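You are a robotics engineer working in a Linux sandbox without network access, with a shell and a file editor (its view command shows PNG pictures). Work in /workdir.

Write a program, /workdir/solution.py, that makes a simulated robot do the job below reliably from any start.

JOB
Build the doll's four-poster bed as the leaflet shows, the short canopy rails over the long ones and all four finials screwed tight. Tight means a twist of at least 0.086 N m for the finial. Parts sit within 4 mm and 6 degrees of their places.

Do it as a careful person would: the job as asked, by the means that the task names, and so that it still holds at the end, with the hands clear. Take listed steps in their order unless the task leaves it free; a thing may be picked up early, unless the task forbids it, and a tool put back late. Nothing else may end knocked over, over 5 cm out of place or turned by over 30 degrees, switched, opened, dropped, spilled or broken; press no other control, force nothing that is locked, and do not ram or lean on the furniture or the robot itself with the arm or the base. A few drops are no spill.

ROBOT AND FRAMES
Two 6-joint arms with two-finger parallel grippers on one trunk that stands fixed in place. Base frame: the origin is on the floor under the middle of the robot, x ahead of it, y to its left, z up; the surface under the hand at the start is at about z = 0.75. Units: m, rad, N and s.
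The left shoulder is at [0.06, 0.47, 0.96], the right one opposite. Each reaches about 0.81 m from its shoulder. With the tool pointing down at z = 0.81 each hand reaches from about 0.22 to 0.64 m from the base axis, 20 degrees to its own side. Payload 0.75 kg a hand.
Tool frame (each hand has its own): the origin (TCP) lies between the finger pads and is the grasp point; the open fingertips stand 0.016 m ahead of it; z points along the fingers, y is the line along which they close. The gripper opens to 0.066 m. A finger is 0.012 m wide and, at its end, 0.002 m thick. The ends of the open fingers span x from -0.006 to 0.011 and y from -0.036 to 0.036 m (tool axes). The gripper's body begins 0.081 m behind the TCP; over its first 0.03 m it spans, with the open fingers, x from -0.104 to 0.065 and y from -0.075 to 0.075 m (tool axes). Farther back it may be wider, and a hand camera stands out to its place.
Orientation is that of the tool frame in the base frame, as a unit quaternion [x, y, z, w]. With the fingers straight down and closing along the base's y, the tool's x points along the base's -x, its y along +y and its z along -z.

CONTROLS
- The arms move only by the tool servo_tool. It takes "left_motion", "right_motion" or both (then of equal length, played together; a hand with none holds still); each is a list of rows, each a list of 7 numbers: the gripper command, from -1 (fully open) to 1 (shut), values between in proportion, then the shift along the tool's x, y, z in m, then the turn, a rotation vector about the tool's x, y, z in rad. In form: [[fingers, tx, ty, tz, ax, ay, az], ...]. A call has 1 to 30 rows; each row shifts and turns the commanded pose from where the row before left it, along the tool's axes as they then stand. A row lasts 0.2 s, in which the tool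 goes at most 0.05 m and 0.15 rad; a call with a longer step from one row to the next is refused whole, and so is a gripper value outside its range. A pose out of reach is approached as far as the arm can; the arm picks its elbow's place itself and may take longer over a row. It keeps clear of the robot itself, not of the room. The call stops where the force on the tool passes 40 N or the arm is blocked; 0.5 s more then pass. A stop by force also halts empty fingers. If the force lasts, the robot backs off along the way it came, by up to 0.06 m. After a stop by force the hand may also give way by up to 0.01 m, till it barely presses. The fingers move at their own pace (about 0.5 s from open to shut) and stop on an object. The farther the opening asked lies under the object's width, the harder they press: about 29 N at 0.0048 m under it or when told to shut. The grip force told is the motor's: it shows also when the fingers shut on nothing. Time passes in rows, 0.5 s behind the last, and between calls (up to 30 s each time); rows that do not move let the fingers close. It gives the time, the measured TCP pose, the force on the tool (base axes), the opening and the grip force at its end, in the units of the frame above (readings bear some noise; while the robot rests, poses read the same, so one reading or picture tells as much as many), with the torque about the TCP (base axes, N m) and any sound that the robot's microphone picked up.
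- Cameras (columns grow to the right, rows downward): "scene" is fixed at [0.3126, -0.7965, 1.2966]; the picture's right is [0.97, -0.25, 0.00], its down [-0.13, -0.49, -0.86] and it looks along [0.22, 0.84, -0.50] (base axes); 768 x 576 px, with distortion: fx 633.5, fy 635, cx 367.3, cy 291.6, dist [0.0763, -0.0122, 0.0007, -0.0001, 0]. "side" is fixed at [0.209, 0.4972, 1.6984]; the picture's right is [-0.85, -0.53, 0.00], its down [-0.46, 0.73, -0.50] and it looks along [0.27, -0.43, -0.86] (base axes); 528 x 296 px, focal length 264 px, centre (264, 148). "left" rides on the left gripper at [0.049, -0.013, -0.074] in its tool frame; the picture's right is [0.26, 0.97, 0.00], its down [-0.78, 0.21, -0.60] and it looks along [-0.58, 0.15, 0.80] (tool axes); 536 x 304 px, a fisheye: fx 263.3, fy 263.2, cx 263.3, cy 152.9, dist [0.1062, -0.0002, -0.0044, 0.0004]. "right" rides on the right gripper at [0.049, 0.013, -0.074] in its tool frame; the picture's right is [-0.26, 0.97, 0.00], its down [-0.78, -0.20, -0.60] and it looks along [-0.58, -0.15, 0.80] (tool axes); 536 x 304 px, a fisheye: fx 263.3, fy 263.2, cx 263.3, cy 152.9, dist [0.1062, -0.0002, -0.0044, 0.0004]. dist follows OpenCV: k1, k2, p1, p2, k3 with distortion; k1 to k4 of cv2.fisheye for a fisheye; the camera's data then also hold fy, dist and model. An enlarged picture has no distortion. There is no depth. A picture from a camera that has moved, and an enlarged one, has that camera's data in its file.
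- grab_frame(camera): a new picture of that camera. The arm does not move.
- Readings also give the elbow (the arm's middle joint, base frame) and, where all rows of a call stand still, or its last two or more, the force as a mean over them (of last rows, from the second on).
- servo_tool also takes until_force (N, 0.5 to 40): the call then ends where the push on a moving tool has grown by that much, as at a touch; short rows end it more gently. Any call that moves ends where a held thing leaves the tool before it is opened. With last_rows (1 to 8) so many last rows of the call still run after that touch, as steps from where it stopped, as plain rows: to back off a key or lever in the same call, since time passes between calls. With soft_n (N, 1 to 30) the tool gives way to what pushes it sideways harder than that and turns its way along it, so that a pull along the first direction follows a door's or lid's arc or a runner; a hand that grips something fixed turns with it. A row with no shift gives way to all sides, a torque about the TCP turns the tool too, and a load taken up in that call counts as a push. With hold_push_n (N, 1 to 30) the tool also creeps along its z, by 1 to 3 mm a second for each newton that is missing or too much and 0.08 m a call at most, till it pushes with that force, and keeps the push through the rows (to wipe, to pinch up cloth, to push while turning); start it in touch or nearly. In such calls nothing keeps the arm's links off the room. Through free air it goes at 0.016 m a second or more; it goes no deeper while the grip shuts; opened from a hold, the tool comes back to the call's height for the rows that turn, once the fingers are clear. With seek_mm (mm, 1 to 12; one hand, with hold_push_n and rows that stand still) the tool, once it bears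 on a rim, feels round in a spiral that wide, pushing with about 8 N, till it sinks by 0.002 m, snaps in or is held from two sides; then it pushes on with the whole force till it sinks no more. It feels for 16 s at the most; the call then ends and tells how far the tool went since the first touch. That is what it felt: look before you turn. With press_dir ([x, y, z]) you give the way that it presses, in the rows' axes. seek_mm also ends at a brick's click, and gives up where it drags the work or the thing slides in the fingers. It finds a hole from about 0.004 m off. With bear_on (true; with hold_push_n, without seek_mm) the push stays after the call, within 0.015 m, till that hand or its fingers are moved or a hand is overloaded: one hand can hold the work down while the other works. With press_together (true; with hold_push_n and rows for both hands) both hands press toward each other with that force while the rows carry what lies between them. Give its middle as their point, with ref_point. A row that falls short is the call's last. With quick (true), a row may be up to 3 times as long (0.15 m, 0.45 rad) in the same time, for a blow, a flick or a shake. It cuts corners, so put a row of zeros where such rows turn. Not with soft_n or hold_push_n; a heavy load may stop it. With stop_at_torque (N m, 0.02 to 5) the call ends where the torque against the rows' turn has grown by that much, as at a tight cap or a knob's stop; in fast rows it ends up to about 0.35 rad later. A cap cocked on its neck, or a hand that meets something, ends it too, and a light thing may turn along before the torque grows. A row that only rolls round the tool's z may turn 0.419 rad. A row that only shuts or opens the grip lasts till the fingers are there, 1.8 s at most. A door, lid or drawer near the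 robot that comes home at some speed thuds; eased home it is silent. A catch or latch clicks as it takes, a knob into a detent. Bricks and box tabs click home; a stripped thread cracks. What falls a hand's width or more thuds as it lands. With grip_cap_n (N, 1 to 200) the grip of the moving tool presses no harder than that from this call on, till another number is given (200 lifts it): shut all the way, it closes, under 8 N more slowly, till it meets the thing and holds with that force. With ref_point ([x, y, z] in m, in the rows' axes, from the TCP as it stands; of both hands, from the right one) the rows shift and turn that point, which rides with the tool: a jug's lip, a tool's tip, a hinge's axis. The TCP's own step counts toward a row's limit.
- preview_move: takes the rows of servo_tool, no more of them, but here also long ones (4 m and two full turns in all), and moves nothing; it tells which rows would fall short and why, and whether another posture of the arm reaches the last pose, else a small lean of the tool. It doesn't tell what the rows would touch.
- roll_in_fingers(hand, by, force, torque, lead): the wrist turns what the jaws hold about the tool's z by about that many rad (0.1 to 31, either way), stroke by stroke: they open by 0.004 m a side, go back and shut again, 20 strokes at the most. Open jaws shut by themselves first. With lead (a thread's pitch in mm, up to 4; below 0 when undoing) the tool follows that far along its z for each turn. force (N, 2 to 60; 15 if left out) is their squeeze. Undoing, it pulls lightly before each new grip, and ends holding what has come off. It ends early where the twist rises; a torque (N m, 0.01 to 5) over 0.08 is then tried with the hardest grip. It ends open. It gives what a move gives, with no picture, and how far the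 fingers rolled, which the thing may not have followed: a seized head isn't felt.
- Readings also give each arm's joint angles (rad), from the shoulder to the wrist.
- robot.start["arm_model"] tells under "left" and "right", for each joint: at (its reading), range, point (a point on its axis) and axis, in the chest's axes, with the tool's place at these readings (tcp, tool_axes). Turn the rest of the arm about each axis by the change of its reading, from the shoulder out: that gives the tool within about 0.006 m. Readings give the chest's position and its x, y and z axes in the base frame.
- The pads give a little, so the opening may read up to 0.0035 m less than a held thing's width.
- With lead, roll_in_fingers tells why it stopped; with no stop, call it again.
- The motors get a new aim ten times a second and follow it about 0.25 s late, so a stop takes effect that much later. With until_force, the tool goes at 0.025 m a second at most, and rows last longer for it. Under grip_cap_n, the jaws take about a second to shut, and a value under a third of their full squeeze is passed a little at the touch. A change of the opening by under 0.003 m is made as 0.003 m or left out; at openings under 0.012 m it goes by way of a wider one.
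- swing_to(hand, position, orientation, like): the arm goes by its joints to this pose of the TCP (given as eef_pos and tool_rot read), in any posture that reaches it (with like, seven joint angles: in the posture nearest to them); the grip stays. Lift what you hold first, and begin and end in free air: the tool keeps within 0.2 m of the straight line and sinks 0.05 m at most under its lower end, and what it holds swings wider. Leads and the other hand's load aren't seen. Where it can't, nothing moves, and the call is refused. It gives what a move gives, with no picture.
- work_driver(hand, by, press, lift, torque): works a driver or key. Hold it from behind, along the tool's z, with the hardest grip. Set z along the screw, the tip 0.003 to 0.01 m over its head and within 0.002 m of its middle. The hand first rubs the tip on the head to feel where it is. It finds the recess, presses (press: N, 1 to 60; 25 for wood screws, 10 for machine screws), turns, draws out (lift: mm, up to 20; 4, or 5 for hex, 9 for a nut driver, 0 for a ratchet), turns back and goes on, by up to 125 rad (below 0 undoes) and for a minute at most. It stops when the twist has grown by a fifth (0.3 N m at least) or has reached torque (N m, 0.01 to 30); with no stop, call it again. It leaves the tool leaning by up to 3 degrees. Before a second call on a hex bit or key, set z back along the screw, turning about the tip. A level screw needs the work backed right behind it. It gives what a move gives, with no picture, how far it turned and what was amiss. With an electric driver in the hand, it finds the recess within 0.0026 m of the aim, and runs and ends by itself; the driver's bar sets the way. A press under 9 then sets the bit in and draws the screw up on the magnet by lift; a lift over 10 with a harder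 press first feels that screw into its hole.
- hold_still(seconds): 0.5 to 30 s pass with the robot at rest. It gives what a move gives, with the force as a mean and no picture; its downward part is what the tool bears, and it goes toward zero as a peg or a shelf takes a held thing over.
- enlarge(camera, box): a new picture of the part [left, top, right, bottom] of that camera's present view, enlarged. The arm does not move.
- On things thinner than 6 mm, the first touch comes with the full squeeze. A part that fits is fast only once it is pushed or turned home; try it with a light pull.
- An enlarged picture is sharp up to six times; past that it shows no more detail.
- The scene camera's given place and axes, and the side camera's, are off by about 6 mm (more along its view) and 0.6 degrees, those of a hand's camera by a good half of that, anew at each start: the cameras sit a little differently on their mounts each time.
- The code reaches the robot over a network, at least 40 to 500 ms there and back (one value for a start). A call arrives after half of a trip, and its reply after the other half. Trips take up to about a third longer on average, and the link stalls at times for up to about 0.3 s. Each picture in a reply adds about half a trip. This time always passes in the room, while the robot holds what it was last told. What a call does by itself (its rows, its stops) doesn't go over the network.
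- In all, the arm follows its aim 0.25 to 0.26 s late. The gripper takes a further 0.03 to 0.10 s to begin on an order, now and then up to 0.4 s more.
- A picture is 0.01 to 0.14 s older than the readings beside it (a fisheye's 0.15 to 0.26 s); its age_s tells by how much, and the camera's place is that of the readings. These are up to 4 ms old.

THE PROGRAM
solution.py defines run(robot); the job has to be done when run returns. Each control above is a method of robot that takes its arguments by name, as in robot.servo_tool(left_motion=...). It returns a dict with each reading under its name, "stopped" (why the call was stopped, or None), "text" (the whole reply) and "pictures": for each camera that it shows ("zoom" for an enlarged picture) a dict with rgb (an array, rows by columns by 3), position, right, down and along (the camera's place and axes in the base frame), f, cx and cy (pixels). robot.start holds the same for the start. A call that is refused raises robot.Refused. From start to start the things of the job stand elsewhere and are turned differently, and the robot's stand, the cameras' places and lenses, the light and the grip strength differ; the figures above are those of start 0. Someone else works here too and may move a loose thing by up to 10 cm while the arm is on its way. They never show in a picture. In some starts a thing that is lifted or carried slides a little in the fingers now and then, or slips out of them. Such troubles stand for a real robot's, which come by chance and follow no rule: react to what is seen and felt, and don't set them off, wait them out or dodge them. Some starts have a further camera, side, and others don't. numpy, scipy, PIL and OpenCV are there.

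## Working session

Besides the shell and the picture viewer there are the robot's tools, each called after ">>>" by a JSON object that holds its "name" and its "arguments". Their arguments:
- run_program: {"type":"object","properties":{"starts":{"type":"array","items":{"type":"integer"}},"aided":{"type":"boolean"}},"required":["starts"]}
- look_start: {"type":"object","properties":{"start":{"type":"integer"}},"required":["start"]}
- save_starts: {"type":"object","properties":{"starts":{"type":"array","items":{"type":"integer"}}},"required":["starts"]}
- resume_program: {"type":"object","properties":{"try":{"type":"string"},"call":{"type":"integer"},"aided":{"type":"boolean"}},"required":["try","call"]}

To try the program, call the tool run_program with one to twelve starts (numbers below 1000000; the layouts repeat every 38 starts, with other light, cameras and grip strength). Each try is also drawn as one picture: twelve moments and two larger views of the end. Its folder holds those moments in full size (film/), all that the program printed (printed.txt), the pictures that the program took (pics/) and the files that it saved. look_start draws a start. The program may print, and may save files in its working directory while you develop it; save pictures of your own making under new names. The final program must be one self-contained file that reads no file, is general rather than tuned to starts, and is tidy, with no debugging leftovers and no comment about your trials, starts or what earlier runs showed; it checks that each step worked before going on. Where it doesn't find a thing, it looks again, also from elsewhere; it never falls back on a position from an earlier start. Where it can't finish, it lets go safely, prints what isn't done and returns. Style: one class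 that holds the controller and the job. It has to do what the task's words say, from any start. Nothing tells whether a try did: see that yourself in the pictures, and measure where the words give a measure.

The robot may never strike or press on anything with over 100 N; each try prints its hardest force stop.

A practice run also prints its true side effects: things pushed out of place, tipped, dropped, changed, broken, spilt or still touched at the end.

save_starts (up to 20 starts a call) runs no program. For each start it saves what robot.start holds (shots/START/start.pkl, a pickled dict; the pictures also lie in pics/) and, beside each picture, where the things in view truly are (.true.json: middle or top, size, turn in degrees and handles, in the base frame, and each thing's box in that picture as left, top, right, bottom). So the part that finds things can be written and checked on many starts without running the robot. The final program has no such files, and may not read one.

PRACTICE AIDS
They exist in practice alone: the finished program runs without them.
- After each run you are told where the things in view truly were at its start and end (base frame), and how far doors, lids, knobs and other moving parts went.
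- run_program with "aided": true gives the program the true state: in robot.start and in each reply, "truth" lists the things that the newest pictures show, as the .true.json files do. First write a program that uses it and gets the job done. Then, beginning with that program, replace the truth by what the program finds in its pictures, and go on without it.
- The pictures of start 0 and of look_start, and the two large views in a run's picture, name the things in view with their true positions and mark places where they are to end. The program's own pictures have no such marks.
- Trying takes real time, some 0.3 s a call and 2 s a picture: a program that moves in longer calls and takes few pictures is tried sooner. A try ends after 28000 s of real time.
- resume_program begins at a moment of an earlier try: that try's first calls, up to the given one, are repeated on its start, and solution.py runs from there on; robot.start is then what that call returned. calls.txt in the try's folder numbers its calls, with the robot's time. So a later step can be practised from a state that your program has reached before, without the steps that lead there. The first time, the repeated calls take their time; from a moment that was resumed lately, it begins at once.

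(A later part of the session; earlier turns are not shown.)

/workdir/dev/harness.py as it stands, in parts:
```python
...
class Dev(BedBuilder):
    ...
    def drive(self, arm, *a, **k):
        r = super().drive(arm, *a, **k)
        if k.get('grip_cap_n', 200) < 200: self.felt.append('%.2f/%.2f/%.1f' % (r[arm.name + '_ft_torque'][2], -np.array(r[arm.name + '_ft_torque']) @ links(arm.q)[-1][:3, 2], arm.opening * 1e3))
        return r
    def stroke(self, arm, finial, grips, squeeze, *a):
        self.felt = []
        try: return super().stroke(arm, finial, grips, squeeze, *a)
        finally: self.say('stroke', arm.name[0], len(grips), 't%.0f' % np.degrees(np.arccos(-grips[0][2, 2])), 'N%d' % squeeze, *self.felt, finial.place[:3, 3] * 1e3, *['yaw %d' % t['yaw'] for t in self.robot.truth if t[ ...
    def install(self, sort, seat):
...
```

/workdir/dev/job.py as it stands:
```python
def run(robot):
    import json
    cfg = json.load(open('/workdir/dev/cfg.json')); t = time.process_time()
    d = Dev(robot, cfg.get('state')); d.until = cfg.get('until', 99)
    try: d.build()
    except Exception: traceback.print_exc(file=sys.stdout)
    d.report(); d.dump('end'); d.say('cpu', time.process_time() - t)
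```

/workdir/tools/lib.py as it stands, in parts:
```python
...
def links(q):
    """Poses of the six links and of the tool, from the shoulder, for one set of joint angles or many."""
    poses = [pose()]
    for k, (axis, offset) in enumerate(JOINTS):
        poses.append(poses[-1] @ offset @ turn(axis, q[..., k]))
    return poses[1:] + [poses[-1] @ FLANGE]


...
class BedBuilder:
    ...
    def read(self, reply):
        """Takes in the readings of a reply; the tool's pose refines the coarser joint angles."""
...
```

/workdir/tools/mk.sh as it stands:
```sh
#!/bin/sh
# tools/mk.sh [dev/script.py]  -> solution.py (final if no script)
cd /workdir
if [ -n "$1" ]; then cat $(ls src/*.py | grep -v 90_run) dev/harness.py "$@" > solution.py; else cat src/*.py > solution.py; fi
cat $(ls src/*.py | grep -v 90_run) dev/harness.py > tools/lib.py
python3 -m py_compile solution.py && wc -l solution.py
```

```bash
cd /workdir && cat src/60_survey.py src/70_planning.py
```

```text
    # ------------------------------------------------------------ finding things

    def free_arm(self, point):
        """The empty arm that is best placed for a point."""
        return max(self.arms, key=lambda arm: (arm.load is None, arm.side * point[1]))

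    def look_from(self, arm, points, distances, rises, postures):
        """Takes a hand where it sees some points well, unlike some earlier postures, and gives its picture."""
        q, eyes = self.viewpoints(arm, (points.min(0) + points.max(0)) / 2, distances, rises)
        if not len(q):
            return None
        other = self.other(arm)
        in_the_way = self.balls(other, other.q, other.opening)
        sights = np.pad(np.linspace(eyes, points.mean(0), 12, axis=1), ((0, 0), (0, 0), (0, 1)))
        cost = 0.15 * np.abs(q - arm.q).max(1) - 10 * np.minimum(gap_between(sights, in_the_way), 0.1)
        if postures and self.surveyed:
            earlier = (self.tool_at(arm, np.array(postures)) @ arm.camera.place)[:, :3, 3]
            cost -= 2 * np.minimum(np.linalg.norm(eyes[:, None] - earlier, axis=2).min(1) / distances[1], 0.7)
        elif postures:
            cost -= np.linalg.norm((q[:, None] - postures) * (2, 1, 1, 1, 1, 0.6), axis=2).min(1)
        self.travel(arm, q[cost.argmin()], WIDEST)
        postures.append(arm.q)
        return self.photograph(arm, points)

    def look_over(self, points, postures):
        """A picture of some points, with the camera's pose gauged afresh on the trays and the bed."""
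        arm, distances = self.free_arm(points.mean(0)), np.add((0.16, 0.28), min(0.6 * np.ptp(points, axis=0).max(), 0.18))
        view = self.look_from(arm, points, distances, (40, 80), postures)
        self.loosen(arm.tool, (0.7, 0.7, 0.7, 2, 2, 2), self.where(arm.tool))
        for base in self.bases if view else ():
            self.observe(view, base)
        return view

    def extent(self, thing):
        return np.vstack([self.corners(member) for member in self.family(thing)])

    @staticmethod
    def area(thing, middle, radius):
        """The corners of the patch of table that holds a thing which is somewhere round a place."""
        half = np.add(radius, 0.3 * np.ptp(thing.kind.model.bounds, axis=0).max())
        return np.array([(*middle + half * np.array(corner), TABLE) for corner in itertools.product((-1, 1), repeat=2)])

    def lose(self, thing):
        """Takes a thing out of what is believed to be on the table; it is kept on the floor below its last place."""
        self.reset(thing, None, shift(*apply(self.where(thing), thing.kind.model.middle)[:2], 0), 0)

    def is_lost(self, thing):
        return self.where(thing)[2, 3] < TABLE / 2

    def shows(self, view, thing):
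        return view and (self.track([view], thing, self.stray(thing)) or 0) > SURE

    def confirm(self, thing):
        """Whether a close look shows a thing about where it is believed to be; if none does, it is lost."""
        postures = []
        if not any(self.shows(self.look_over(self.extent(thing), postures), thing) for _ in range(3)):
            self.lose(thing)
        return not self.is_lost(thing)

    def put(self, base, place):
        """Believes the bed or a tray to stand at about a place."""
        self.reset(base, None, place, 0)
        self.loosen(base, (60, 60, 0.1, 0.3, 0.3, 150))

    def narrowed(self, view, base):
        """The doubt about the bed or a tray that is known to show within some pixels of where it is believed to."""
        rates = self.relation(base, view.camera)
        flow = self.marks(view, self.family(base), 12, alone=True).flow.reshape(-1, 6)
        return np.linalg.inv(np.linalg.inv(rates @ self.covariance @ rates.T) + flow.T @ flow / len(flow) / 6 ** 2)

    def locate(self, arm, base, middle, radius):
        """Looks for the bed or a tray round a place, from several sides if need be."""
        postures, last = [], base.place
        for _ in range(4):
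            view, fits = self.look_from(arm, self.area(base, middle, radius), (0.36, 0.48), (50, 75), postures), []
            for place in self.candidates(view, base, middle, radius) if view else ():
                self.put(base, place)
                fit = self.match(view, base, self.narrowed(view, base), True)
                if fit and fit.quality > 0.45:
                    fits.append((fit, place))
            if fits:
                fit, place = max(fits, key=lambda entry: entry[0].quality)
                self.put(base, place)
                self.learn(self.relation(base, arm.camera), fit.information, fit.pull)
                self.loosen(base, (1, 1, 0, 0, 0, 5))
                if not self.surveyed or self.confirm(base):
                    return True
            self.reset(base, None, last, 0)
        return False

    def find(self, part, middle, radius):
        """Looks for a part round a place, by turns at the whole area and closely at the best guess so far."""
        area, last, views, postures, fits = self.area(part, middle, radius), part.place, [], [], []
        for close in (False, True, False, True):
            if close and not (fits and fits[0].proof > 0.2):
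                continue
            part.place = fits[0].place if close else last
            view = self.look_over(self.corners(part) if close else area, postures)
            if view:
                views.append(Record(**vars(view) | {'camera': None, 'lens': self.eye(view), 'slopes': {}}))
                guesses = [fit.place for fit in fits[:3]] + self.candidates(view, part, middle, radius)
                fits = sorted((self.refit(views, part, guess) for guess in guesses), key=lambda fit: -fit.proof)
                if len(views) > 1 and fits and fits[0].proof > SURE:
                    self.reset(part, view.camera, inv(self.where(view.camera)) @ fits[0].place, (1, 1, 1, 15, 15, 15))
                    self.attach(part, self.frame if self.is_seated(part) else None)
                    self.observe(view, part)
                    return True
        part.place = last
        return False

    def find_finials(self, middle, looks):
        """Looks round a place on the table for the finials whose places are not known."""
        postures = []
        for _ in range(looks):
            lost = list(filter(self.is_lost, self.finials))
            view = lost and self.look_from(self.free_arm(middle), self.area(lost[0], middle, 0.19), (0.32, 0.46), (55, 85), postures)
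            for spot in self.glints(view) if view else ():
                if lost and self.find(lost[0], spot[:2], 0.012):
                    lost.pop(0)

    def search(self, thing):
        """Looks for a lost thing round its last place and then all over the table; a part may yet lie under another."""
        last = self.where(thing)[:2, 3]
        for middle in [last] + sorted(PATCHES, key=lambda patch: np.linalg.norm(patch - last)):
            if thing is self.frame:
                self.locate(self.free_arm(middle), thing, middle, 0.14)
            elif thing.kind is FINIAL:
                self.find_finials(middle, 4 if middle is last else 2)
            else:
                self.find(thing, middle, 0.14)
            if not self.is_lost(thing):
                return
        if thing is self.frame:
            raise RuntimeError('the bed frame is not to be seen')
        self.hidden.append(thing)

    def review(self):
        """Looks the bed and all the parts over; what isn't where it should be counts as lost."""
        for base in self.bases:
            self.loosen(base, (1, 1, 0, 0, 0, 4))
        if self.confirm(self.frame):
            doubtful = [part for part in self.things if not (part in self.bases or self.is_lost(part) or self.holder(part))]
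            for base in self.bases:
                view = any(part.parent is base for part in doubtful) and self.look_over(self.extent(base), [])
                doubtful = [part for part in doubtful if not (part.parent is base and self.shows(view, part))]
            for part in doubtful:
                self.confirm(part)

    def gauge(self, arm, bases, count):
        """Looks at the bed or some trays from very different postures."""
        postures = [arm.q]
        for _ in range(count):
            view = self.look_from(arm, np.vstack([self.extent(base) for base in bases]), (0.26, 0.42), (35, 80), postures)
            for thing in self.things if view else ():
                self.observe(view, thing)

    def survey(self):
        """Finds the frame and the trays, and gauges each arm's errors on them."""
        self.rest()
        if not any(self.locate(arm, self.frame, np.array([0.52, 0]), (0.15, 0.22)) for arm in self.arms):
            raise RuntimeError('the bed frame is not to be seen')
        for arm in self.arms:
            self.gauge(arm, [self.frame], 4)
            self.rest()
        for tray, beside in zip(self.trays, ((-0.18, 0), (-0.05, 0.3), (-0.05, -0.3))):
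            middle = self.where(self.frame)[:2, 3] + beside
            if not self.locate(self.free_arm(middle), tray, middle, 0.14):
                raise RuntimeError(f'the {tray.kind.name} is not to be seen')
        for arm, tray in zip(self.arms, self.trays[1:]):
            self.gauge(arm, [tray], 3)
            self.gauge(arm, [self.frame, self.trays[0]], 3)
            self.rest()
        for finial in self.finials:
            finial.place = self.where(self.trays[2]) @ shift(0, -0.08, -TABLE)
        self.surveyed = True

    # ------------------------------------------------------------ choosing grips

    def awkwardness(self, q):
        """The cost of a posture: stretched, with a straight wrist or near a joint's end."""
        cost = (4 * np.maximum(0, 0.7 - q[..., 2]) + 4 * np.maximum(0, 0.5 - q[..., 4])
                + 8 * np.maximum(0, q - JOINT_RANGE[1] + 0.15).sum(-1) + 8 * np.maximum(0, JOINT_RANGE[0] + 0.15 - q).sum(-1)
                + 0.06 * (q[..., 3] ** 2 + q[..., 5] ** 2))
        return np.where(self.within_range(q), cost, np.inf)

    def grip_costs(self, arm, part, tools, widths, margin=0.001):
        """What it costs to take a part up, or set it down, with each of many poses of the tool."""
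        q = self.reach(arm, np.array([tools, tools @ BACK, shift(0, 0, part.kind.entry + HOVER) @ tools]))
        cost = self.awkwardness(q).max(0) + np.where(np.ptp(q, axis=0).max(-1) < 0.8, 0, np.inf)
        cost[tools[..., 2, 3] - 0.1 * tools[..., 2, 2] < TABLE + 0.04] = np.inf
        usable = np.isfinite(cost)
        if usable.any():
            _, first, same = np.unique(q[0][usable].round(3), axis=0, return_index=True, return_inverse=True)
            q, opening = q[:2, usable][:, first], np.broadcast_to(widths, cost.shape)[usable][first] + PLAY
            gap = np.concatenate([self.room(self.balls(arm, q[:, k], opening[k]), [part]).min(0)
                                  for k in batches(opening, 300)])[same.ravel()]
            cost[usable] += np.maximum(0, 0.006 - gap) / 0.002 + np.select(
                [gap > margin, gap > margin - 0.004], [0, CRAMPED * (1 + (margin - gap) / 0.002)], np.inf)
        return cost

    def meeting(self, part, giver, given, taken):
        """The cheapest way to hand a part over in the air: its cost, both grips' numbers and the part's pose."""
        taker = self.other(giver)
        costs = given.costs[:, None] + taken.costs
        costs[np.linalg.norm(given.grips[:, None, :3, 3] - taken.grips[:, :3, 3], axis=2) < 0.024] = np.inf
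        pairs = []
        for a, b in zip(*np.unravel_index(np.argsort(costs, None)[:min(np.isfinite(costs).sum(), 6000)], costs.shape)):
            gap = gap_between(moved(given.grips[a], hand_balls(giver.side, given.widths[a] + PLAY)),
                              moved(taken.grips[b], hand_balls(taker.side, taken.widths[b] + 2 * PLAY)))
            if gap > 0.006:
                pairs.append((a, b, costs[a, b] + max(0, 0.014 - gap) / 0.005))
                if len(pairs) == 60:
                    break
        if not pairs:
            return None
        a, b, costs = map(np.array, zip(*pairs))
        places = np.tile(pose(), (700, 1, 1))
        places[:, :3, :3] = Rotation.random(len(places), self.random).as_matrix()
        places[:, :3, 3] = self.random.uniform((0.3, -0.08, 0.95), (0.52, 0.08, 1.18), (len(places), 3))
        places = places @ shift(*-part.kind.model.middle)
        sides = ((giver, places[:, None] @ given.grips[a]), (taker, places[:, None] @ taken.grips[b]))
        costs = costs + sum(self.awkwardness(self.reach(arm, tools)) for arm, tools in sides)
        for i, k in zip(*np.unravel_index(np.argsort(costs, None)[:min(np.isfinite(costs).sum(), 200)], costs.shape)):
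            q = np.array([self.reach(arm, tools[i, k] @ np.array([pose(), BACK, BACK @ BACK])) for arm, tools in sides])
            first, second = self.balls(giver, q[0], 0.03), self.balls(taker, q[1], 0.03)
            everything = np.r_[np.vstack(first), np.vstack(second), moved(places[i], part.kind.model.balls)]
            if (self.within_range(q).all() and np.ptp(q, axis=1).max() < 0.8 and self.room(everything, [part]) > 0.028
                    and min(gap_between(first[1:], second[0]).min(), gap_between(second[1:], first[0]).min()) > 0.01):
                return Record(cost=costs[i, k] + 3, given=a[k], taken=b[k], place=places[i], taker=taker)
        return None

    def free_places(self, part, roughness):
        """Poses in which a part could rest on a free spot of a tray."""
        sort, count = part.kind, 400
        spots = np.vstack([apply(self.where(tray), self.random.uniform(*tray.kind.model.bounds, (count, 3)))
                           for tray in self.trays])
        places = turn(EZ, self.random.uniform(0, 2 * np.pi, len(spots))) @ self.random.choice(sort.rests, len(spots))
        places[:, :2, 3] += spots[:, :2]
        under = apply(places, self.random.uniform(*sort.model.bounds + [[-0.012], [0.012]], (40, 3)))
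        heights = self.ground(under.reshape(-1, 3), [thing for thing in self.things if thing is not part])
        heights = heights.reshape(len(spots), -1)
        places[:, 2, 3] += heights.max(1)
        return places[(np.ptp(heights, axis=1) < roughness) & (heights.max(1) > TABLE + 4 * MM)]

    def relay(self, part, giver, given, wanted):
        """The cheapest way to stand a finial on a tray, from where a hand can take it with a wanted grip."""
        places = self.free_places(part, MM)
        places = places[places[:, 2, 2] > 0.99]
        onward = np.full(len(places), np.inf)
        for arm, taken in zip(self.arms, wanted):
            k = np.flatnonzero(np.isfinite(taken.costs) & (taken.grips[:, 1, 1] > 0.99))
            costs = taken.costs[k] + self.grip_costs(arm, part, places[:, None] @ taken.grips[k], taken.widths[k], 0.0015)
            onward = np.minimum(onward, costs.min(1, initial=np.inf))
        places, onward = places[np.argsort(onward)[:40], None] @ part.kind.alike, np.sort(onward)[:40]
        a = np.argsort(given.costs)[:8]
        costs = self.grip_costs(giver, part, places[:, :, None] @ given.grips[a], given.widths[a], 0)
        costs += onward[:, None, None] + given.costs[a]
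        i, j, k = np.unravel_index(costs.argmin(), costs.shape)
        return Record(cost=costs[i, j, k] + 5, given=a[k], place=places[i, j], taker=None)

    def aside(self, part, giver, given):
        """The cheapest way to lay a part down, as low as may be, on a free spot."""
        places, a = self.free_places(part, MM if part.kind is FINIAL else 0.017)[:, None], given.costs.argmin()
        places = (places @ part.kind.alike).reshape(-1, 4, 4)
        costs = self.grip_costs(giver, part, places @ given.grips[a], given.widths[a], 0)
        costs += given.costs[a] + 100 * (apply(places, [part.kind.model.middle])[:, 0, 2] - TABLE)
        return Record(cost=costs.min() + 12, given=a, place=places[costs.argmin()], taker=None) if len(costs) else None

    def wanted_grips(self, part, seats):
        """For each arm, what it costs to get a part into one of some seats from each grip, or by way of the other arm."""
        sort = part.kind
        tools = (self.where(self.frame) @ seats)[:, None] @ sort.grips
        direct = [sort.costs + self.grip_costs(arm, part, tools, sort.widths, 0.002).min(0) for arm in self.arms]
        wanted = []
        for own, others in zip(direct, direct[::-1]):
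            apart = np.linalg.norm((sort.grips - sort.grips[others.argmin()])[:, :3, 3], axis=1) > 0.04
            costs = np.minimum(own, np.where(apart, sort.costs + others.min() + 8, np.inf))
            wanted.append(Record(grips=sort.grips, widths=sort.widths, costs=costs))
        return wanted

    def plan(self, part, seats):
        """The cheapest way to get a part into one of some seats: which arm takes it how, and how it is passed on."""
        sort, holder, wanted, plans = part.kind, self.holder(part), self.wanted_grips(part, seats), []
        for arm, own, others in zip(self.arms, wanted, wanted[::-1]):
            if holder is arm:
                given = self.present_grip(arm)
                costs = self.grip_costs(arm, part, self.where(self.frame) @ seats @ given.grips, arm.opening, -MM)
                ways = [Record(cost=costs.min() - 3, seat=seats[costs.argmin()])]
            elif holder is None:
                costs = self.grip_costs(arm, part, self.where(part) @ sort.grips, sort.widths)
                given = Record(grips=sort.grips, widths=sort.widths, costs=costs + 0.4 * sort.costs)
                ways = [Record(cost=(costs + own.costs).min(), given=(costs + own.costs).argmin())]
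            else:
                continue
            if given.costs.min() + min(own.costs.min(), others.costs.min()) + 3 < min(way.cost for way in plans + ways):
                ways += [self.relay(part, arm, given, wanted) if sort is FINIAL else self.meeting(part, arm, given, others)]
            if sort is FINIAL and given.costs.min() + CRAMPED < min(way.cost for way in plans + ways):
                ways += [self.aside(part, arm, given)]
            plans += [Record(part=part, arm=arm, **vars(way)) for way in ways if way]
        return min(plans, key=lambda plan: plan.cost)

    @staticmethod
    def present_grip(arm):
        return Record(grips=inv(arm.load.place)[None], widths=np.array([arm.opening + 2 * MM]), costs=np.zeros(1))
```

```bash
cd /workdir && cat src/75_handling.py src/76_fitting.py src/77_screwing.py src/80_job.py src/90_run.py
```

```text
    # ------------------------------------------------------------ handling parts

    def stray(self, thing):
        """How far a thing may have got unnoticed: in the fingers, in its seat or on the table."""
        arm = self.holder(thing)
        if arm:
            return self.looseness(thing, (5, 0.7, 5, 40, 150, 40), self.where(arm.tool))
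        if thing.parent is not self.frame:
            return self.looseness(thing, (8, 8, 0, 0, 0, 50) if thing in self.bases else (8, 8, 1, 25, 25, 120))
        if thing.place[2, 3] > STUD[2]:
            return self.looseness(thing, (6, 6, 0.7, 15, 7, 30), self.where(thing))
        return self.looseness(thing, (0.5, 0.5, 0.5) + ((15, 5, 5) if thing.kind is SLAT else (40, 40, 20)), self.where(thing))

    def inspect(self, arms, points, things, radius=0.05):
        """Takes pictures round some points and fits some things in them; gives the pictures."""
        views = []
        for arm, point in itertools.product(arms, np.reshape(points, (-1, 3))):
            x, y, z = apply(inv(self.where(arm.camera)), point)
            if abs(x) < z and -1.2 * z < y < 0.6 * z:
                views.append(self.photograph(arm, point + radius * np.r_[np.eye(3), -np.eye(3)]))
        for thing in things:
            self.track(views, thing, self.stray(thing))
        return views

    def belied(self, views, things):
        """Whether some pictures speak clearly against the believed poses of some things."""
        qualities = [quality for view in views if (quality := self.agreement([view], things, 40)) is not None]
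        return bool(qualities) and np.mean(qualities) < 0.45 and max(qualities) < 0.7

    def set_fingers(self, arm, opening):
        self.command(arm, [arm.aim] * 2, min(opening, WIDEST), grip_cap_n=UNCAPPED)

    def clasp(self, arm, part, width):
        """Shuts the fingers on a part, which comes to lie squarely between them."""
        self.set_fingers(arm, 0)
        if not -0.005 < arm.opening - width < 0.004:
            raise RuntimeError(f'the fingers did not get hold of the {part.kind.name}')

    def release(self, arm):
        """Opens the fingers and draws them back."""
        self.ease(arm)
        self.set_fingers(arm, arm.opening + PLAY + 2 * MM)
        self.glide(arm, self.where(arm.tool) @ BACK)

    def take_over(self, arm, part, grip):
        self.attach(part, arm.tool)
        arm.load = part
        self.loosen(part, (1, 1, 1, 30, 30, 30), self.where(arm.tool))
        self.assume(part, arm.tool, inv(grip), (99, 0.4, 99, 25, 999, 25), grip)

    def let_go(self, arm, parent):
        part, arm.load = arm.load, None
        self.attach(part, parent)
        self.loosen(part, (1, 1, 1, 15, 15, 15))
        self.release(arm)

    def close_in(self, arm, part, grip, width):
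        """Brings the open fingers round a part from just behind it, less far open where it is cramped."""
        gap = self.room(self.balls(arm, self.reach(arm, self.where(part) @ grip), width + PLAY), [part])
        play = np.clip(PLAY + 2 * (gap - MM), PLAY / 2, PLAY)
        self.glide(arm, self.where(part) @ grip @ shift(0, 0, -0.03), grip=width + play, rest=0)
        self.settle(arm, self.where(part) @ grip, 1.5 * MM)
        self.clasp(arm, part, width)

    def pick(self, arm, part, number):
        grip, width, expected = part.kind.grips[number], part.kind.widths[number], self.where(part)
        start = self.reach(arm, expected @ grip @ BACK)
        self.travel(arm, start, WIDEST if self.clearance(arm, start, WIDEST) > 0.006 else width + PLAY)
        self.loosen(part, (1, 1, 0.3, 3, 3, 10))
        if self.belied(self.inspect([arm], (expected @ grip)[:3, 3], [part]), [part]):
            raise RuntimeError(f'the {part.kind.name} is not where it was')
        self.close_in(arm, part, grip, width)
        self.take_over(arm, part, grip)
        self.glide(arm, shift(0, 0, part.kind.entry + HOVER + 0.008) @ self.where(arm.tool), pace=0.006)
        self.inspect([arm], self.where(arm.tool)[:3, 3], [part])

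    def hand_over(self, giver, taker, part, number, place):
        grip, width = part.kind.grips[number], part.kind.widths[number]
        self.travel(giver, self.reach(giver, place @ inv(part.place)))
        start = self.reach(taker, self.where(part) @ grip @ BACK)
        self.travel(taker, start, WIDEST if self.clearance(taker, start, WIDEST) > 0.008 else width + 2 * PLAY)
        if self.belied(self.inspect([taker], (self.where(part) @ grip)[:3, 3], [part]), [part]):
            raise RuntimeError(f'the {part.kind.name} has slid in the fingers')
        self.close_in(taker, part, grip, width)
        giver.load = None
        self.take_over(taker, part, grip)
        self.release(giver)
        self.inspect([giver, taker], apply(self.where(part), part.kind.model.middle), [part], 0.07)
        self.glide(giver, self.where(giver.tool) @ BACK, pace=0.025, rest=0)

    def set_down(self, arm, place):
        part = arm.load
        self.travel(arm, self.reach(arm, shift(0, 0, HOVER) @ place @ inv(part.place)))
        self.inspect([arm], self.where(arm.tool)[:3, 3], [*self.trays, part])
        self.glide(arm, shift(0, 0, -MM) @ place @ inv(part.place), pace=0.004, free=False)
        self.let_go(arm, None)

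    def put_aside(self, arm):
        """Lays what a hand holds down on a free spot."""
        for _ in range(5):
            way = self.aside(arm.load, arm, self.present_grip(arm))
            if way and np.isfinite(way.cost):
                return self.set_down(arm, way.place)
        raise RuntimeError(f'there is no room to put the {arm.load.kind.name} down')

    def fetch(self, parts, seats):
        """Gets one of some parts into a hand so that it can go into a seat; gives the arm and that seat."""
        for _ in range(8):
            parts = list(filter(self.holder, parts)) or parts
            plan = min((self.plan(part, seats) for part in parts),
                       key=lambda plan: plan.cost + COVERED * (self.crowding(plan.part, 0.006) > 0))
            if not np.isfinite(plan.cost):
                continue
            if not plan.arm.load:
                self.pick(plan.arm, plan.part, plan.given)
            elif hasattr(plan, 'seat'):
                return plan.arm, plan.seat
            elif plan.taker:
                self.hand_over(plan.arm, plan.taker, plan.part, plan.taken, plan.place)
            else:
                self.set_down(plan.arm, plan.place)
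        raise RuntimeError(f'no grip brings the {parts[0].kind.name} to its place')

    # ------------------------------------------------------------ fitting parts

    def supports(self, sort, seat):
        """What takes each end of a part in a seat: the frame, or the post that stands there."""
        posts = [thing for thing in self.family(self.frame) if thing.kind is POST and seat[2, 3] > STUD[2]]
        return [min(posts, key=lambda post: np.linalg.norm(post.place[:2, 3] - end[:2]), default=self.frame)
                for end in apply(seat, sort.ends)]

    def lean(self, sort, seat):
        """How far the studs for a part's ends stand to the side of their places."""
        return np.array([(apply(support.place, STUD) - end) * (1, 1, 0) * (support.kind is POST)
                         for support, end in zip(self.supports(sort, seat), apply(seat, sort.ends))])

    def offset(self, part, seat):
        """Where a part's ends are against what takes them, in the frame's axes."""
        ends = apply(inv(self.where(self.frame)) @ self.where(part), part.kind.ends)
        return ends - apply(seat, part.kind.ends) - self.lean(part.kind, seat)

    def over(self, part, seat, height, aside=0):
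        """The pose of the tool that holds a part at a height over its seat, its ends so far aside."""
        moves, levers = self.lean(part.kind, seat) + aside, part.kind.ends @ seat[:3, :3].T
        yaw = np.cross(levers, moves)[:, 2].sum() / ((levers ** 2).sum() + 1e-9)
        return self.where(self.frame) @ shift(*moves.mean(0) + height * EZ) @ seat @ turn(EZ, yaw) @ inv(part.place)

    def doubt_of_ends(self, part, seat):
        rates = [self.where(part)[:3, :3] @ adjoint(shift(*-end))[:3] @ self.relation(part, support)
                 for end, support in zip(part.kind.ends, self.supports(part.kind, seat))]
        return np.mean([r @ self.covariance @ r.T for r in rates], 0)

    def watch(self, arm, points, doubt):
        """Takes a hand where its camera best clears up a doubt (3 by 3) about the level position of some points."""
        q, eyes = self.viewpoints(arm, points.mean(0), (0.16, 0.4), (12, 65))
        other = self.other(arm)
        in_the_way, cost = self.balls(other, other.q, other.opening), 0.03 * np.abs(q - arm.q).max(1)
        screens = [thing for thing in self.things + self.keep_outs if thing is not other.load]
        for point in points:
            sight, away = unit(eyes - point), np.linalg.norm(eyes - point, axis=1)
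            line = np.pad(np.linspace(point, eyes, 25, axis=1), ((0, 0), (0, 0), (0, 1)))[:, 3:]
            hidden = (gap_between(line, in_the_way) < 0.008) | (self.cast(point, eyes - point, screens)[0] < 1)
            hidden |= gap_between(moved(inv(self.tool_at(arm, q)), line), hand_balls(arm.side, WIDEST)[:2 * len(FINGER)]) < 0.006
            gained = (np.eye(3) - sight[:, :, None] * sight[:, None]) / (0.6 * MM * away[:, None, None]) ** 2
            left = np.linalg.inv(np.linalg.inv(doubt) + gained)
            cost += np.sqrt(left[:, 0, 0] + left[:, 1, 1]) / MM + hidden
        if len(q):
            self.travel(arm, q[cost.argmin()], WIDEST)

    def sight(self, arms, part):
        """Looks at a part's ends and at the bed round them; tells whether both show as they should."""
        ends = apply(self.where(part), part.kind.ends)
        bed = [thing for thing in self.family(self.frame) if thing is self.frame
               or thing is not part and distance(thing.kind.model, apply(inv(self.where(thing)), ends)).min() < 0.03]
        views = self.inspect(arms, ends, bed + [part])
        return not (self.belied(views, bed) or self.belied(views, [part]))

    def verify(self, arms, part):
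        if not self.sight(arms, part):
            raise RuntimeError(f'the {part.kind.name} or the bed is not where it should be')

    def jostled(self, part, seat):
        """Allows for what a touch between a part and its seat may have moved."""
        self.loosen(self.frame, (0.2, 0.2, 0, 0, 0, 1))
        for thing in [part] + [support for support in self.supports(part.kind, seat) if support.kind is POST]:
            self.covariance[thing.states, thing.states] += 0.001 * self.stray(thing)

    def line_up(self, arm, seat, wanted):
        """Gauges a held part against its seat, from further sides till it is as sure as wanted; gives its offset."""
        part, arms = arm.load, [self.other(arm), arm]
        for _ in range(2):
            if self.sight(arms, part) and np.trace(self.doubt_of_ends(part, seat)) < wanted ** 2:
                break
            ends = apply(self.where(part), part.kind.ends)
            ends[:, 2] = (self.where(self.frame) @ seat)[2, 3] + part.kind.entry + 0.006
            self.watch(self.other(arm), ends, self.doubt_of_ends(part, seat))
        else:
            self.verify(arms, part)
        return self.offset(part, seat)

    def lower(self, arm, seat, height, aside=0):
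        """Lowers a held part toward a height over its seat; gives where its ends have got to."""
        self.glide(arm, self.over(arm.load, seat, height, aside), pace=0.002, free=False)
        self.jostled(arm.load, seat)
        return self.line_up(arm, seat, 0.9 * MM)

    def insert(self, arm, seat):
        """Lowers a held part into its seat; where it lands on the rim, it is lifted and lowered again."""
        part, entry, drift, planned = arm.load, arm.load.kind.entry, 0, arm.load.place
        self.travel(arm, self.reach(arm, self.over(part, seat, entry + HOVER)))
        self.jostled(part, seat)
        for attempt in range(20):
            if attempt % 5 == 0:
                self.line_up(arm, seat, 0.4 * MM / (1 + attempt))
            slid = np.linalg.norm(twist(part.place @ inv(planned)) / np.repeat((0.006, 0.12), 3)) > 1
            if slid and np.isinf(self.grip_costs(arm, part, self.over(part, seat, 0)[None], arm.opening, -MM)[0]):
                raise RuntimeError(f'the {part.kind.name} has slid in the fingers')
            self.glide(arm, self.over(part, seat, entry + 0.005, -drift), pace=0.003)
            offset = self.lower(arm, seat, entry - 0.005, -drift)
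            for height in (-0.003, -0.006, -0.01) if offset[:, 2].max() < entry - 0.0016 else ():
                if self.lower(arm, seat, height)[:, 2].max() < 0.0012:
                    return
            drift = 0.85 * drift + 0.3 * np.clip(offset, -0.003, 0.003) * (1, 1, 0)
            self.glide(arm, self.over(part, seat, entry + 0.01), pace=0.004)
        raise RuntimeError(f'the {part.kind.name} does not go into its place')

    # ------------------------------------------------------------ screwing finials

    def widest_stroke(self, finial):
        """The arm that can best turn a finial, and the poses of its tool, from the finial, through one stroke."""
        chosen, width, strokes = FINIAL.grips[:, 1, 1] > 0.99, FINIAL.widths[0], []
        grips = spins(48)[:, None] @ FINIAL.grips[chosen]
        tools = self.where(self.frame) @ shift(*finial.place[:2, 3], CANOPY) @ grips
        for arm in self.arms:
            q = self.reach(arm, np.array([tools, shift(0, 0, 0.008) @ tools]))
            free = self.within_range(q).all(0) & (q[0, ..., 4] > 0.35)
            free[free] = self.room(self.balls(arm, q[0][free], width + PLAY), [finial]) > 0
            sweeps = np.cumprod([np.roll(free, k, 0) for k in range(len(free))], 0).sum(0)
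            sweeps *= self.grip_costs(arm, finial, tools, width, 0) < CRAMPED
            costs = FINIAL.costs[chosen] + 100 / (sweeps + 0.1)
            first, k = np.unravel_index(costs.argmin(), costs.shape)
            strokes.append((costs.min(), arm, grips[first - np.arange(sweeps[first, k]), k]))
        _, arm, stroke = min(strokes, key=lambda entry: entry[0])
        if len(stroke) < 4:
            raise RuntimeError('no hand has room to turn the finial')
        return arm, stroke

    def stroke(self, arm, finial, grips, squeeze, limits=(np.inf,)):
        """Turns a finial in one stage for each limit, till the twist passes it, and comes back open; gives the twists.

        Without a squeeze the fingers stay open, so that the twists are only the joints' friction.
        """
        tools = self.where(self.frame) @ shift(*finial.place[:3, 3]) @ grips
        self.settle(arm, tools[0], 0.8 * MM)
        path, twists = self.reach(arm, tools), []
        for stage, limit in zip(np.array_split(np.arange(len(path)), len(limits)), limits):
            reply = self.drive(arm, path[stage], 0 if squeeze else None, free=False, wait=not twists, rest=0,
                               grip_cap_n=squeeze or UNCAPPED)
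            twists.append(reply[f'{arm.name}_ft_torque'][2])
            if twists[-1] > limit or arm.opening < FINIAL.widths[0] - 3 * MM:
                break
        self.drive(arm, path[np.r_[stage[-1]:0:-2, 0]], FINIAL.widths[0] + PLAY, wait=1, grip_cap_n=UNCAPPED)
        if squeeze:
            x, y, z = finial.place[:3, 3]
            self.reset(finial, self.frame, shift(x, y, max(z - PITCH * stage[-1] / 48, CANOPY)), (1, 1, 0.3, 5, 5, 0))
            self.loosen(self.frame, np.multiply((0.05, 0.05, 0, 0, 0, 0.3), squeeze))
            self.verify([arm], finial)
        return np.array(twists)

    def tighten(self, finial):
        """Runs a finial down in a light grip, then turns it in a firm one till it has twice borne the twist."""
        arm, grips = self.widest_stroke(finial)
        self.rest([self.other(arm)])
        start = self.where(self.frame) @ shift(*finial.place[:3, 3]) @ grips[0]
        self.travel(arm, self.reach(arm, start @ BACK), FINIAL.widths[0] + PLAY)
        self.verify([arm], finial)
        short, borne = grips[:9], 0
        friction = self.stroke(arm, finial, short, None, [np.inf] * (len(short) // 2))
        for _ in range(400 // len(grips)):
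            left = int(48 * (finial.place[2, 3] - CANOPY) / PITCH)
            self.stroke(arm, finial, grips[:max(left, 0) + 10], LIGHT)
            if left + 10 < len(grips):
                break
        for _ in range(8):
            twists = self.stroke(arm, finial, short, FIRM, friction + 2 * TIGHT)
            borne += (twists - friction[:len(twists)]).max() > 1.2 * TIGHT
            if borne == 2:
                self.tight.append(finial)
                return self.glide(arm, self.where(arm.tool) @ BACK)
        raise RuntimeError('the finial does not come tight')

    # ------------------------------------------------------------ the job

    def sits(self, part, seat):
        place = inv(self.where(self.frame)) @ self.where(part)
        if np.linalg.norm((place - seat)[:3, 3]) > 0.02:
            return False
        seat = max(seat @ part.kind.alike, key=lambda each: each[:3, 0] @ place[:3, 0])
        offset, (*tilt, yaw) = self.offset(part, seat), rotvec(inv(seat) @ place)
        square = part.kind is FINIAL or np.hypot(*tilt) < 0.1 and abs(yaw) < 0.2
        sway = 0.0065 if seat[2, 3] > STUD[2] else 0.003
        return square and np.abs(offset[:, :2]).max() < sway and -0.008 < offset[:, 2].max() < 0.003

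    def occupant(self, sort, seat):
        """The part that has been left sitting in a seat, or None."""
        return next((part for part in self.family(self.frame) if part.kind is sort and self.sits(part, seat)), None)

    def is_seated(self, part):
        return any(sort is part.kind and self.sits(part, seat) for sort, seat in STEPS)

    def install(self, sort, seat):
        for arm in self.arms:
            if arm.load and arm.load.kind is not sort:
                self.put_aside(arm)
        parts = [part for part in self.things if part.kind is sort and (self.holder(part) or not self.is_seated(part))]
        if all(map(self.is_lost, parts)):
            self.hidden.clear()
            raise RuntimeError(f'no {sort.name} is to be seen')
        arm, seat = self.fetch([part for part in parts if not self.is_lost(part)], seat @ sort.alike)
        part = arm.load
        self.insert(arm, seat)
        self.let_go(arm, self.frame)
        self.verify(self.arms, part)
        if not self.sits(part, seat):
            raise RuntimeError(f'the {sort.name} does not sit in its place')

    def withdraw(self, arm):
        """Takes a hand back from where something went wrong; a part that already sits in a seat stays there."""
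        if arm.load:
            self.set_fingers(arm, 0)
            if arm.opening < EMPTY:
                self.lose(arm.load)
                arm.load = None
            elif self.is_seated(arm.load):
                self.let_go(arm, self.frame)
        if arm.grip == 0 and not arm.load:
            self.release(arm)
        elif self.clearance(arm, arm.q, arm.opening) < 0.008:
            tool = self.where(arm.tool)
            self.glide(arm, shift(0, 0, arm.load.kind.entry + HOVER) @ tool if arm.load else tool @ BACK, pace=0.006)

    def check_load(self, arm):
        """Sees how a part lies in the fingers; if it can't be made out, it is put down and looked for there."""
        part = arm.load
        for _ in range(2):
            self.covariance[part.states, part.states] += 2 * self.stray(part)
            views = self.inspect([arm], self.where(arm.tool)[:3, 3], [part], 0.08)
            if not self.belied(views, [part]):
                return
        self.put_aside(arm)
        self.lose(part)

    def recover(self):
        """After a setback: frees the hands and finds out where everything is now."""
        for arm in sorted(self.arms, key=lambda arm: arm.load is not None):
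            self.withdraw(arm)
        self.rest()
        for arm in self.arms:
            if arm.load:
                self.check_load(arm)
        self.review()

    def check(self):
        self.review()
        self.rest()
        self.checked = len(self.tasks()) == 1

    def tasks(self):
        """What is still to do, in order, as (words, method, arguments)."""
        if not self.surveyed:
            return [('find the kit and build the bed', self.survey, ())]
        lost = [thing for thing in self.things if self.is_lost(thing) and thing not in self.hidden]
        return ([(f'find a {thing.kind.name}', self.search, (thing,)) for thing in lost]
                + [(f'fit a {step[0].name}', self.install, step) for step in STEPS if not self.occupant(*step)]
                + [('tighten a finial', self.tighten, (finial,)) for finial in self.finials if finial not in self.tight]
                + [('check the finished bed', self.check, ())] * (not self.checked))

    def build(self):
        """Works through the tasks; a setback is answered by a fresh look and a new try."""
        setbacks, shaken = [], False
        while (tasks := self.tasks()) and len(setbacks) < 25 and setbacks.count(len(tasks)) < 6:
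            words, method, arguments = ('recover', self.recover, ()) if shaken else tasks[0]
            shaken = not self.attempt(words, method, *arguments)
            setbacks += [len(tasks)] * shaken
        if tasks:
            for arm in self.arms:
                self.attempt('withdraw', self.withdraw, arm)
                if arm.load:
                    self.attempt('let go', self.put_aside, arm)
            self.attempt('take the hands away', self.rest)
            print('Not done:', '; '.join(words for words, _, _ in tasks))

    def attempt(self, words, method, *arguments):
        try:
            method(*arguments)
        except (RuntimeError, ValueError, self.robot.Refused) as trouble:
            print(f'Setback while trying to {words}: {trouble}')
            return False
        return True


def run(robot):
    BedBuilder(robot).build()
```

```bash
cd /workdir && python3 - <<'E'
p='dev/harness.py'; s=open(p).read()
s=s.replace("if k.get('grip_cap_n', 200) < 200: self.felt.append(","if getattr(self, 'felt', None) is not None and k.get('free') is False and 'grip_cap_n' in k: self.felt.append(")
s=s.replace("'N%d' % squeeze","'N%s' % squeeze")
s=s.replace("'%.2f/%.2f/%.1f' % (r[arm.name + '_ft_torque'][2], -np.array(r[arm.name + '_ft_torque']) @ links(arm.q)[-1][:3, 2], arm.opening * 1e3)","'%.2f/%.1f' % (r[arm.name + '_ft_torque'][2], arm.opening * 1e3)")
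open(p,'w').write(s)
E
tools/mk.sh dev/job.py; cat tools/dry.py; ls dev/STOP 2>/dev/null; du -sh runs; df -h . | tail -1
```

```text
2044 solution.py
# kinematic dry run of the planner on the known layouts: dry.py start...
import sys; sys.path.insert(0,'/workdir/tools')
from off import *
import json
class Fake:
    def __init__(s,st): s.start=st; s.calls=0; s.rows=0
class Dry(BedBuilder):
    def say(s,*a): pass
    def drive(s,arm,path,grip=None,**k):
        s.robot.calls+=1; s.robot.rows+=len(path)
        if grip is not None: arm.grip=arm.opening=grip
        if len(path):
            if not ((np.array(path)>JOINT_RANGE[0]-0.09)&(np.array(path)<JOINT_RANGE[1]+0.09)).all() and s.frame: s.out.append('RANGE! %s %s>%s'%('/'.join(f.name for f in traceback.extract_stack()[-4:-1]),(arm.q*100).astype(int),(path[-1]*100).astype(int)))
            arm.q=arm.aim=np.array(path[-1]); s.pose_joints(arm)
    def travel(s,arm,goal,grip=None): s.goal=goal; super().travel(arm,goal,grip)
    def clasp(s,arm,part,width): arm.opening=width-0.001
    def inspect(s,*a,**k): return []
    def command(s,arm,aims,grip=None,**k):
        if grip is not None: arm.grip=arm.opening=grip
    def photograph(s,*a): return None
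    def pick(s,arm,part,n): s.out.append('pick %s%s'%(arm.name[0],desc(part.kind,n))); super().pick(arm,part,n)
    def hand_over(s,g,t,part,n,place): s.out.append('over %s%s'%(t.name[0],desc(part.kind,n))); super().hand_over(g,t,part,n,place)
    def set_down(s,arm,place): part=arm.load; s.out.append('down %s up%.0f'%((place[:2,3]*100).round(),place[2,2])); super().set_down(arm,place); s.reset(part,None,place,1)
    def insert(s,arm,seat):
        part=arm.load; tool=lambda h: s.where(s.frame)@shift(0,0,h)@seat@inv(part.place)
        s.travel(arm,s.reach(arm,tool(part.kind.entry+HOVER)))
        s.watch(s.other(arm),apply(s.where(s.frame)@shift(0,0,part.kind.entry+.006)@seat,part.kind.ends),np.eye(3)*1e-7)
        s.glide(arm,tool(0)); s.out.append('q2 %.2f q4 %.2f'%(arm.q[2],arm.q[4])); s.let_go(arm,s.frame)
def desc(k,n):
    g=k.grips[n]; p=apply(g,[.003,0,0])*1e3; return '(%d,%d,%d t%d w%d)'%(*p.round(),round(np.degrees(np.arccos(-g[2,2]))),k.widths[n]*1e3)
def world(s,F=None):
    st=pickle.load(open(f'/workdir/shots/{s}/start.pkl','rb')); best={}
    for f in glob.glob(f'/workdir/shots/{s}/pics/*.true.json'):
        j=json.load(open(f)); j=j if isinstance(j,list) else j.get('things',j)
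        for name in {t['name'] for t in j}:
            L=[t for t in j if t['name']==name]
            if len(L)>len(best.get(name,[])): best[name]=L
    d=Dry(Fake(st)); d.out=[]
    P=lambda t: shift(*t['centre'][:2],TABLE)@turn(EZ,np.radians(-abs(t['yaw']) if t['yaw']<0 else t['yaw']-180))
    d.frame.place=P(best['doll bed frame'][0])
    for t,name in zip(d.trays,('long canopy rail','bed slat','doll bed headboard')):
        c=t.kind.contents[0][1][:2,3]; t.place=P(min(best[name],key=lambda t:t['centre'][0]))@shift(*-c,0)
    r=np.random.default_rng(s); n=0
    while n<4:
        p=apply(t.place,[r.uniform(-.15,.15),r.uniform(-.17,-.06),0]); g=d.ground(p+0.016*np.mgrid[-1:2,-1:2,0:1].reshape(3,-1).T,d.things)
        if np.ptp(g)<1e-3 and g[0]<.76: d.finials[n].place=shift(*p[:2],g[0])@turn(EZ,r.uniform(0,7))@FINIAL.rests[r.random()<.7]; n+=1
    for a in d.arms: a.q=a.aim=d.resting(a); d.pose_joints(a)
    return d
if __name__=='__main__':
  verbose='-v' in sys.argv
  for s in [int(a) for a in sys.argv[1:] if a!='-v']:
    d=world(s); T=time.process_time(); tot=[]
    for k,(sort,seat) in enumerate(STEPS):
        d.out=[]; t=time.process_time(); bad=False
        try: d.insert(*d.fetch([x for x in d.things if x.kind is sort and x.parent is not d.frame],seat@sort.alike))
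        except RuntimeError as e:
            Dev.dump(d,'dry%d_%d'%(s,k),goal=getattr(d,'goal',None)); d.out.append('FAIL %s %s'%(e,'/'.join(f.name for f in traceback.extract_tb(e.__traceback__)[1:]))); part=([a.load for a in d.arms if a.load]+[x for x in d.things if x.kind is sort and x.parent is not d.frame])[0]; d.reset(part,d.frame,seat,.1)
            for a in d.arms: a.load=None; a.q=d.resting(a); d.pose_joints(a)
        if k==17:
            for f in [x for x in d.things if x.kind is FINIAL]:
                try: a,g=d.widest_stroke(f); tot.append('%s%d/t%.0f'%(a.name[0],len(g),np.degrees(np.arccos(-g[0][2,2]))))
                except RuntimeError as e: tot.append('NONE')
            strokes=tot[-4:]
        tot+=d.out
        if verbose or any('FAIL' in o or '!' in o for o in d.out): print(' ',s,k,sort.name,*d.out,'%.1fs'%(time.process_time()-t))
    print(s,d.frame.place[:2,3]*1e3,'calls',d.robot.calls,'rows',d.robot.rows,'overs',sum(o[:4]=='over' for o in tot),'downs',sum(o[:4]=='down' for o in tot),'cpu %.0f'%(time.process_time()-T),*strokes,flush=True)
12G	runs
/dev/vda        252G   14G   68G  17% /
```

```bash
cd /workdir && /usr/bin/time -v python3 tools/dry.py 3 2>&1 | egrep -v '^\s' | tail -8; cat tools/summ.py tools/step.sh
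```

```text
bash: line 381: /usr/bin/time: No such file or directory
import sys,glob,re
for r in sys.argv[1:]:
  for d in sorted(glob.glob('/workdir/runs/%03d_start*'%int(r)),key=lambda s:int(s.split('start')[1])):
    t=open(d+'/log.txt').read(); out=[]
    for s in t.split('=== STEP')[1:]:
        out.append('%s:%d%s%s'%(s.split()[0],len(re.findall(r'lower \d',s)),'+%d'%(len(re.findall(r'lower -',s))-1) if len(re.findall(r'lower -',s))>1 else '','L'*min(3,s.count('LOST'))+'o'*s.count(' over ')+'M'*s.count('MISHAP')))
    print(d.split('/')[-1],*out)
#!/bin/sh
# step.sh run.start step [pattern]
r=$(printf '/workdir/runs/%03d_start%s' ${1%.*} ${1#*.})
awk -v k=$2 '/=== STEP/{p=($4==k)} p' $r/log.txt | grep -E "${3:-lower|pick|over|DONE|STEP|MISHAP}" | sed 's/  */ /g; s/\[ /[/g' | cut -c1-200
```

```bash
cd /workdir && (time python3 tools/dry.py 3 2>&1 | tail -8) 2>&1 & cd /workdir; python3 - <<'E' 2>&1 | tail
import sys,resource,runpy
sys.argv=['dry.py','7']
runpy.run_path('/workdir/tools/dry.py',run_name='__main__')
print(resource.getrusage(resource.RUSAGE_SELF).ru_maxrss/1e3,'MB')
E
wait
```

```text
3 [514. -69.] calls 171 rows 1869 overs 4 downs 0 cpu 21 l12/t45 r45/t0 r19/t45 l23/t25

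real	0m23.353s
user	0m22.100s
sys	0m0.651s
7 [502.  60.] calls 175 rows 1915 overs 3 downs 1 cpu 23 r14/t45 r45/t0 l20/t45 l45/t0
261.412 MB
```

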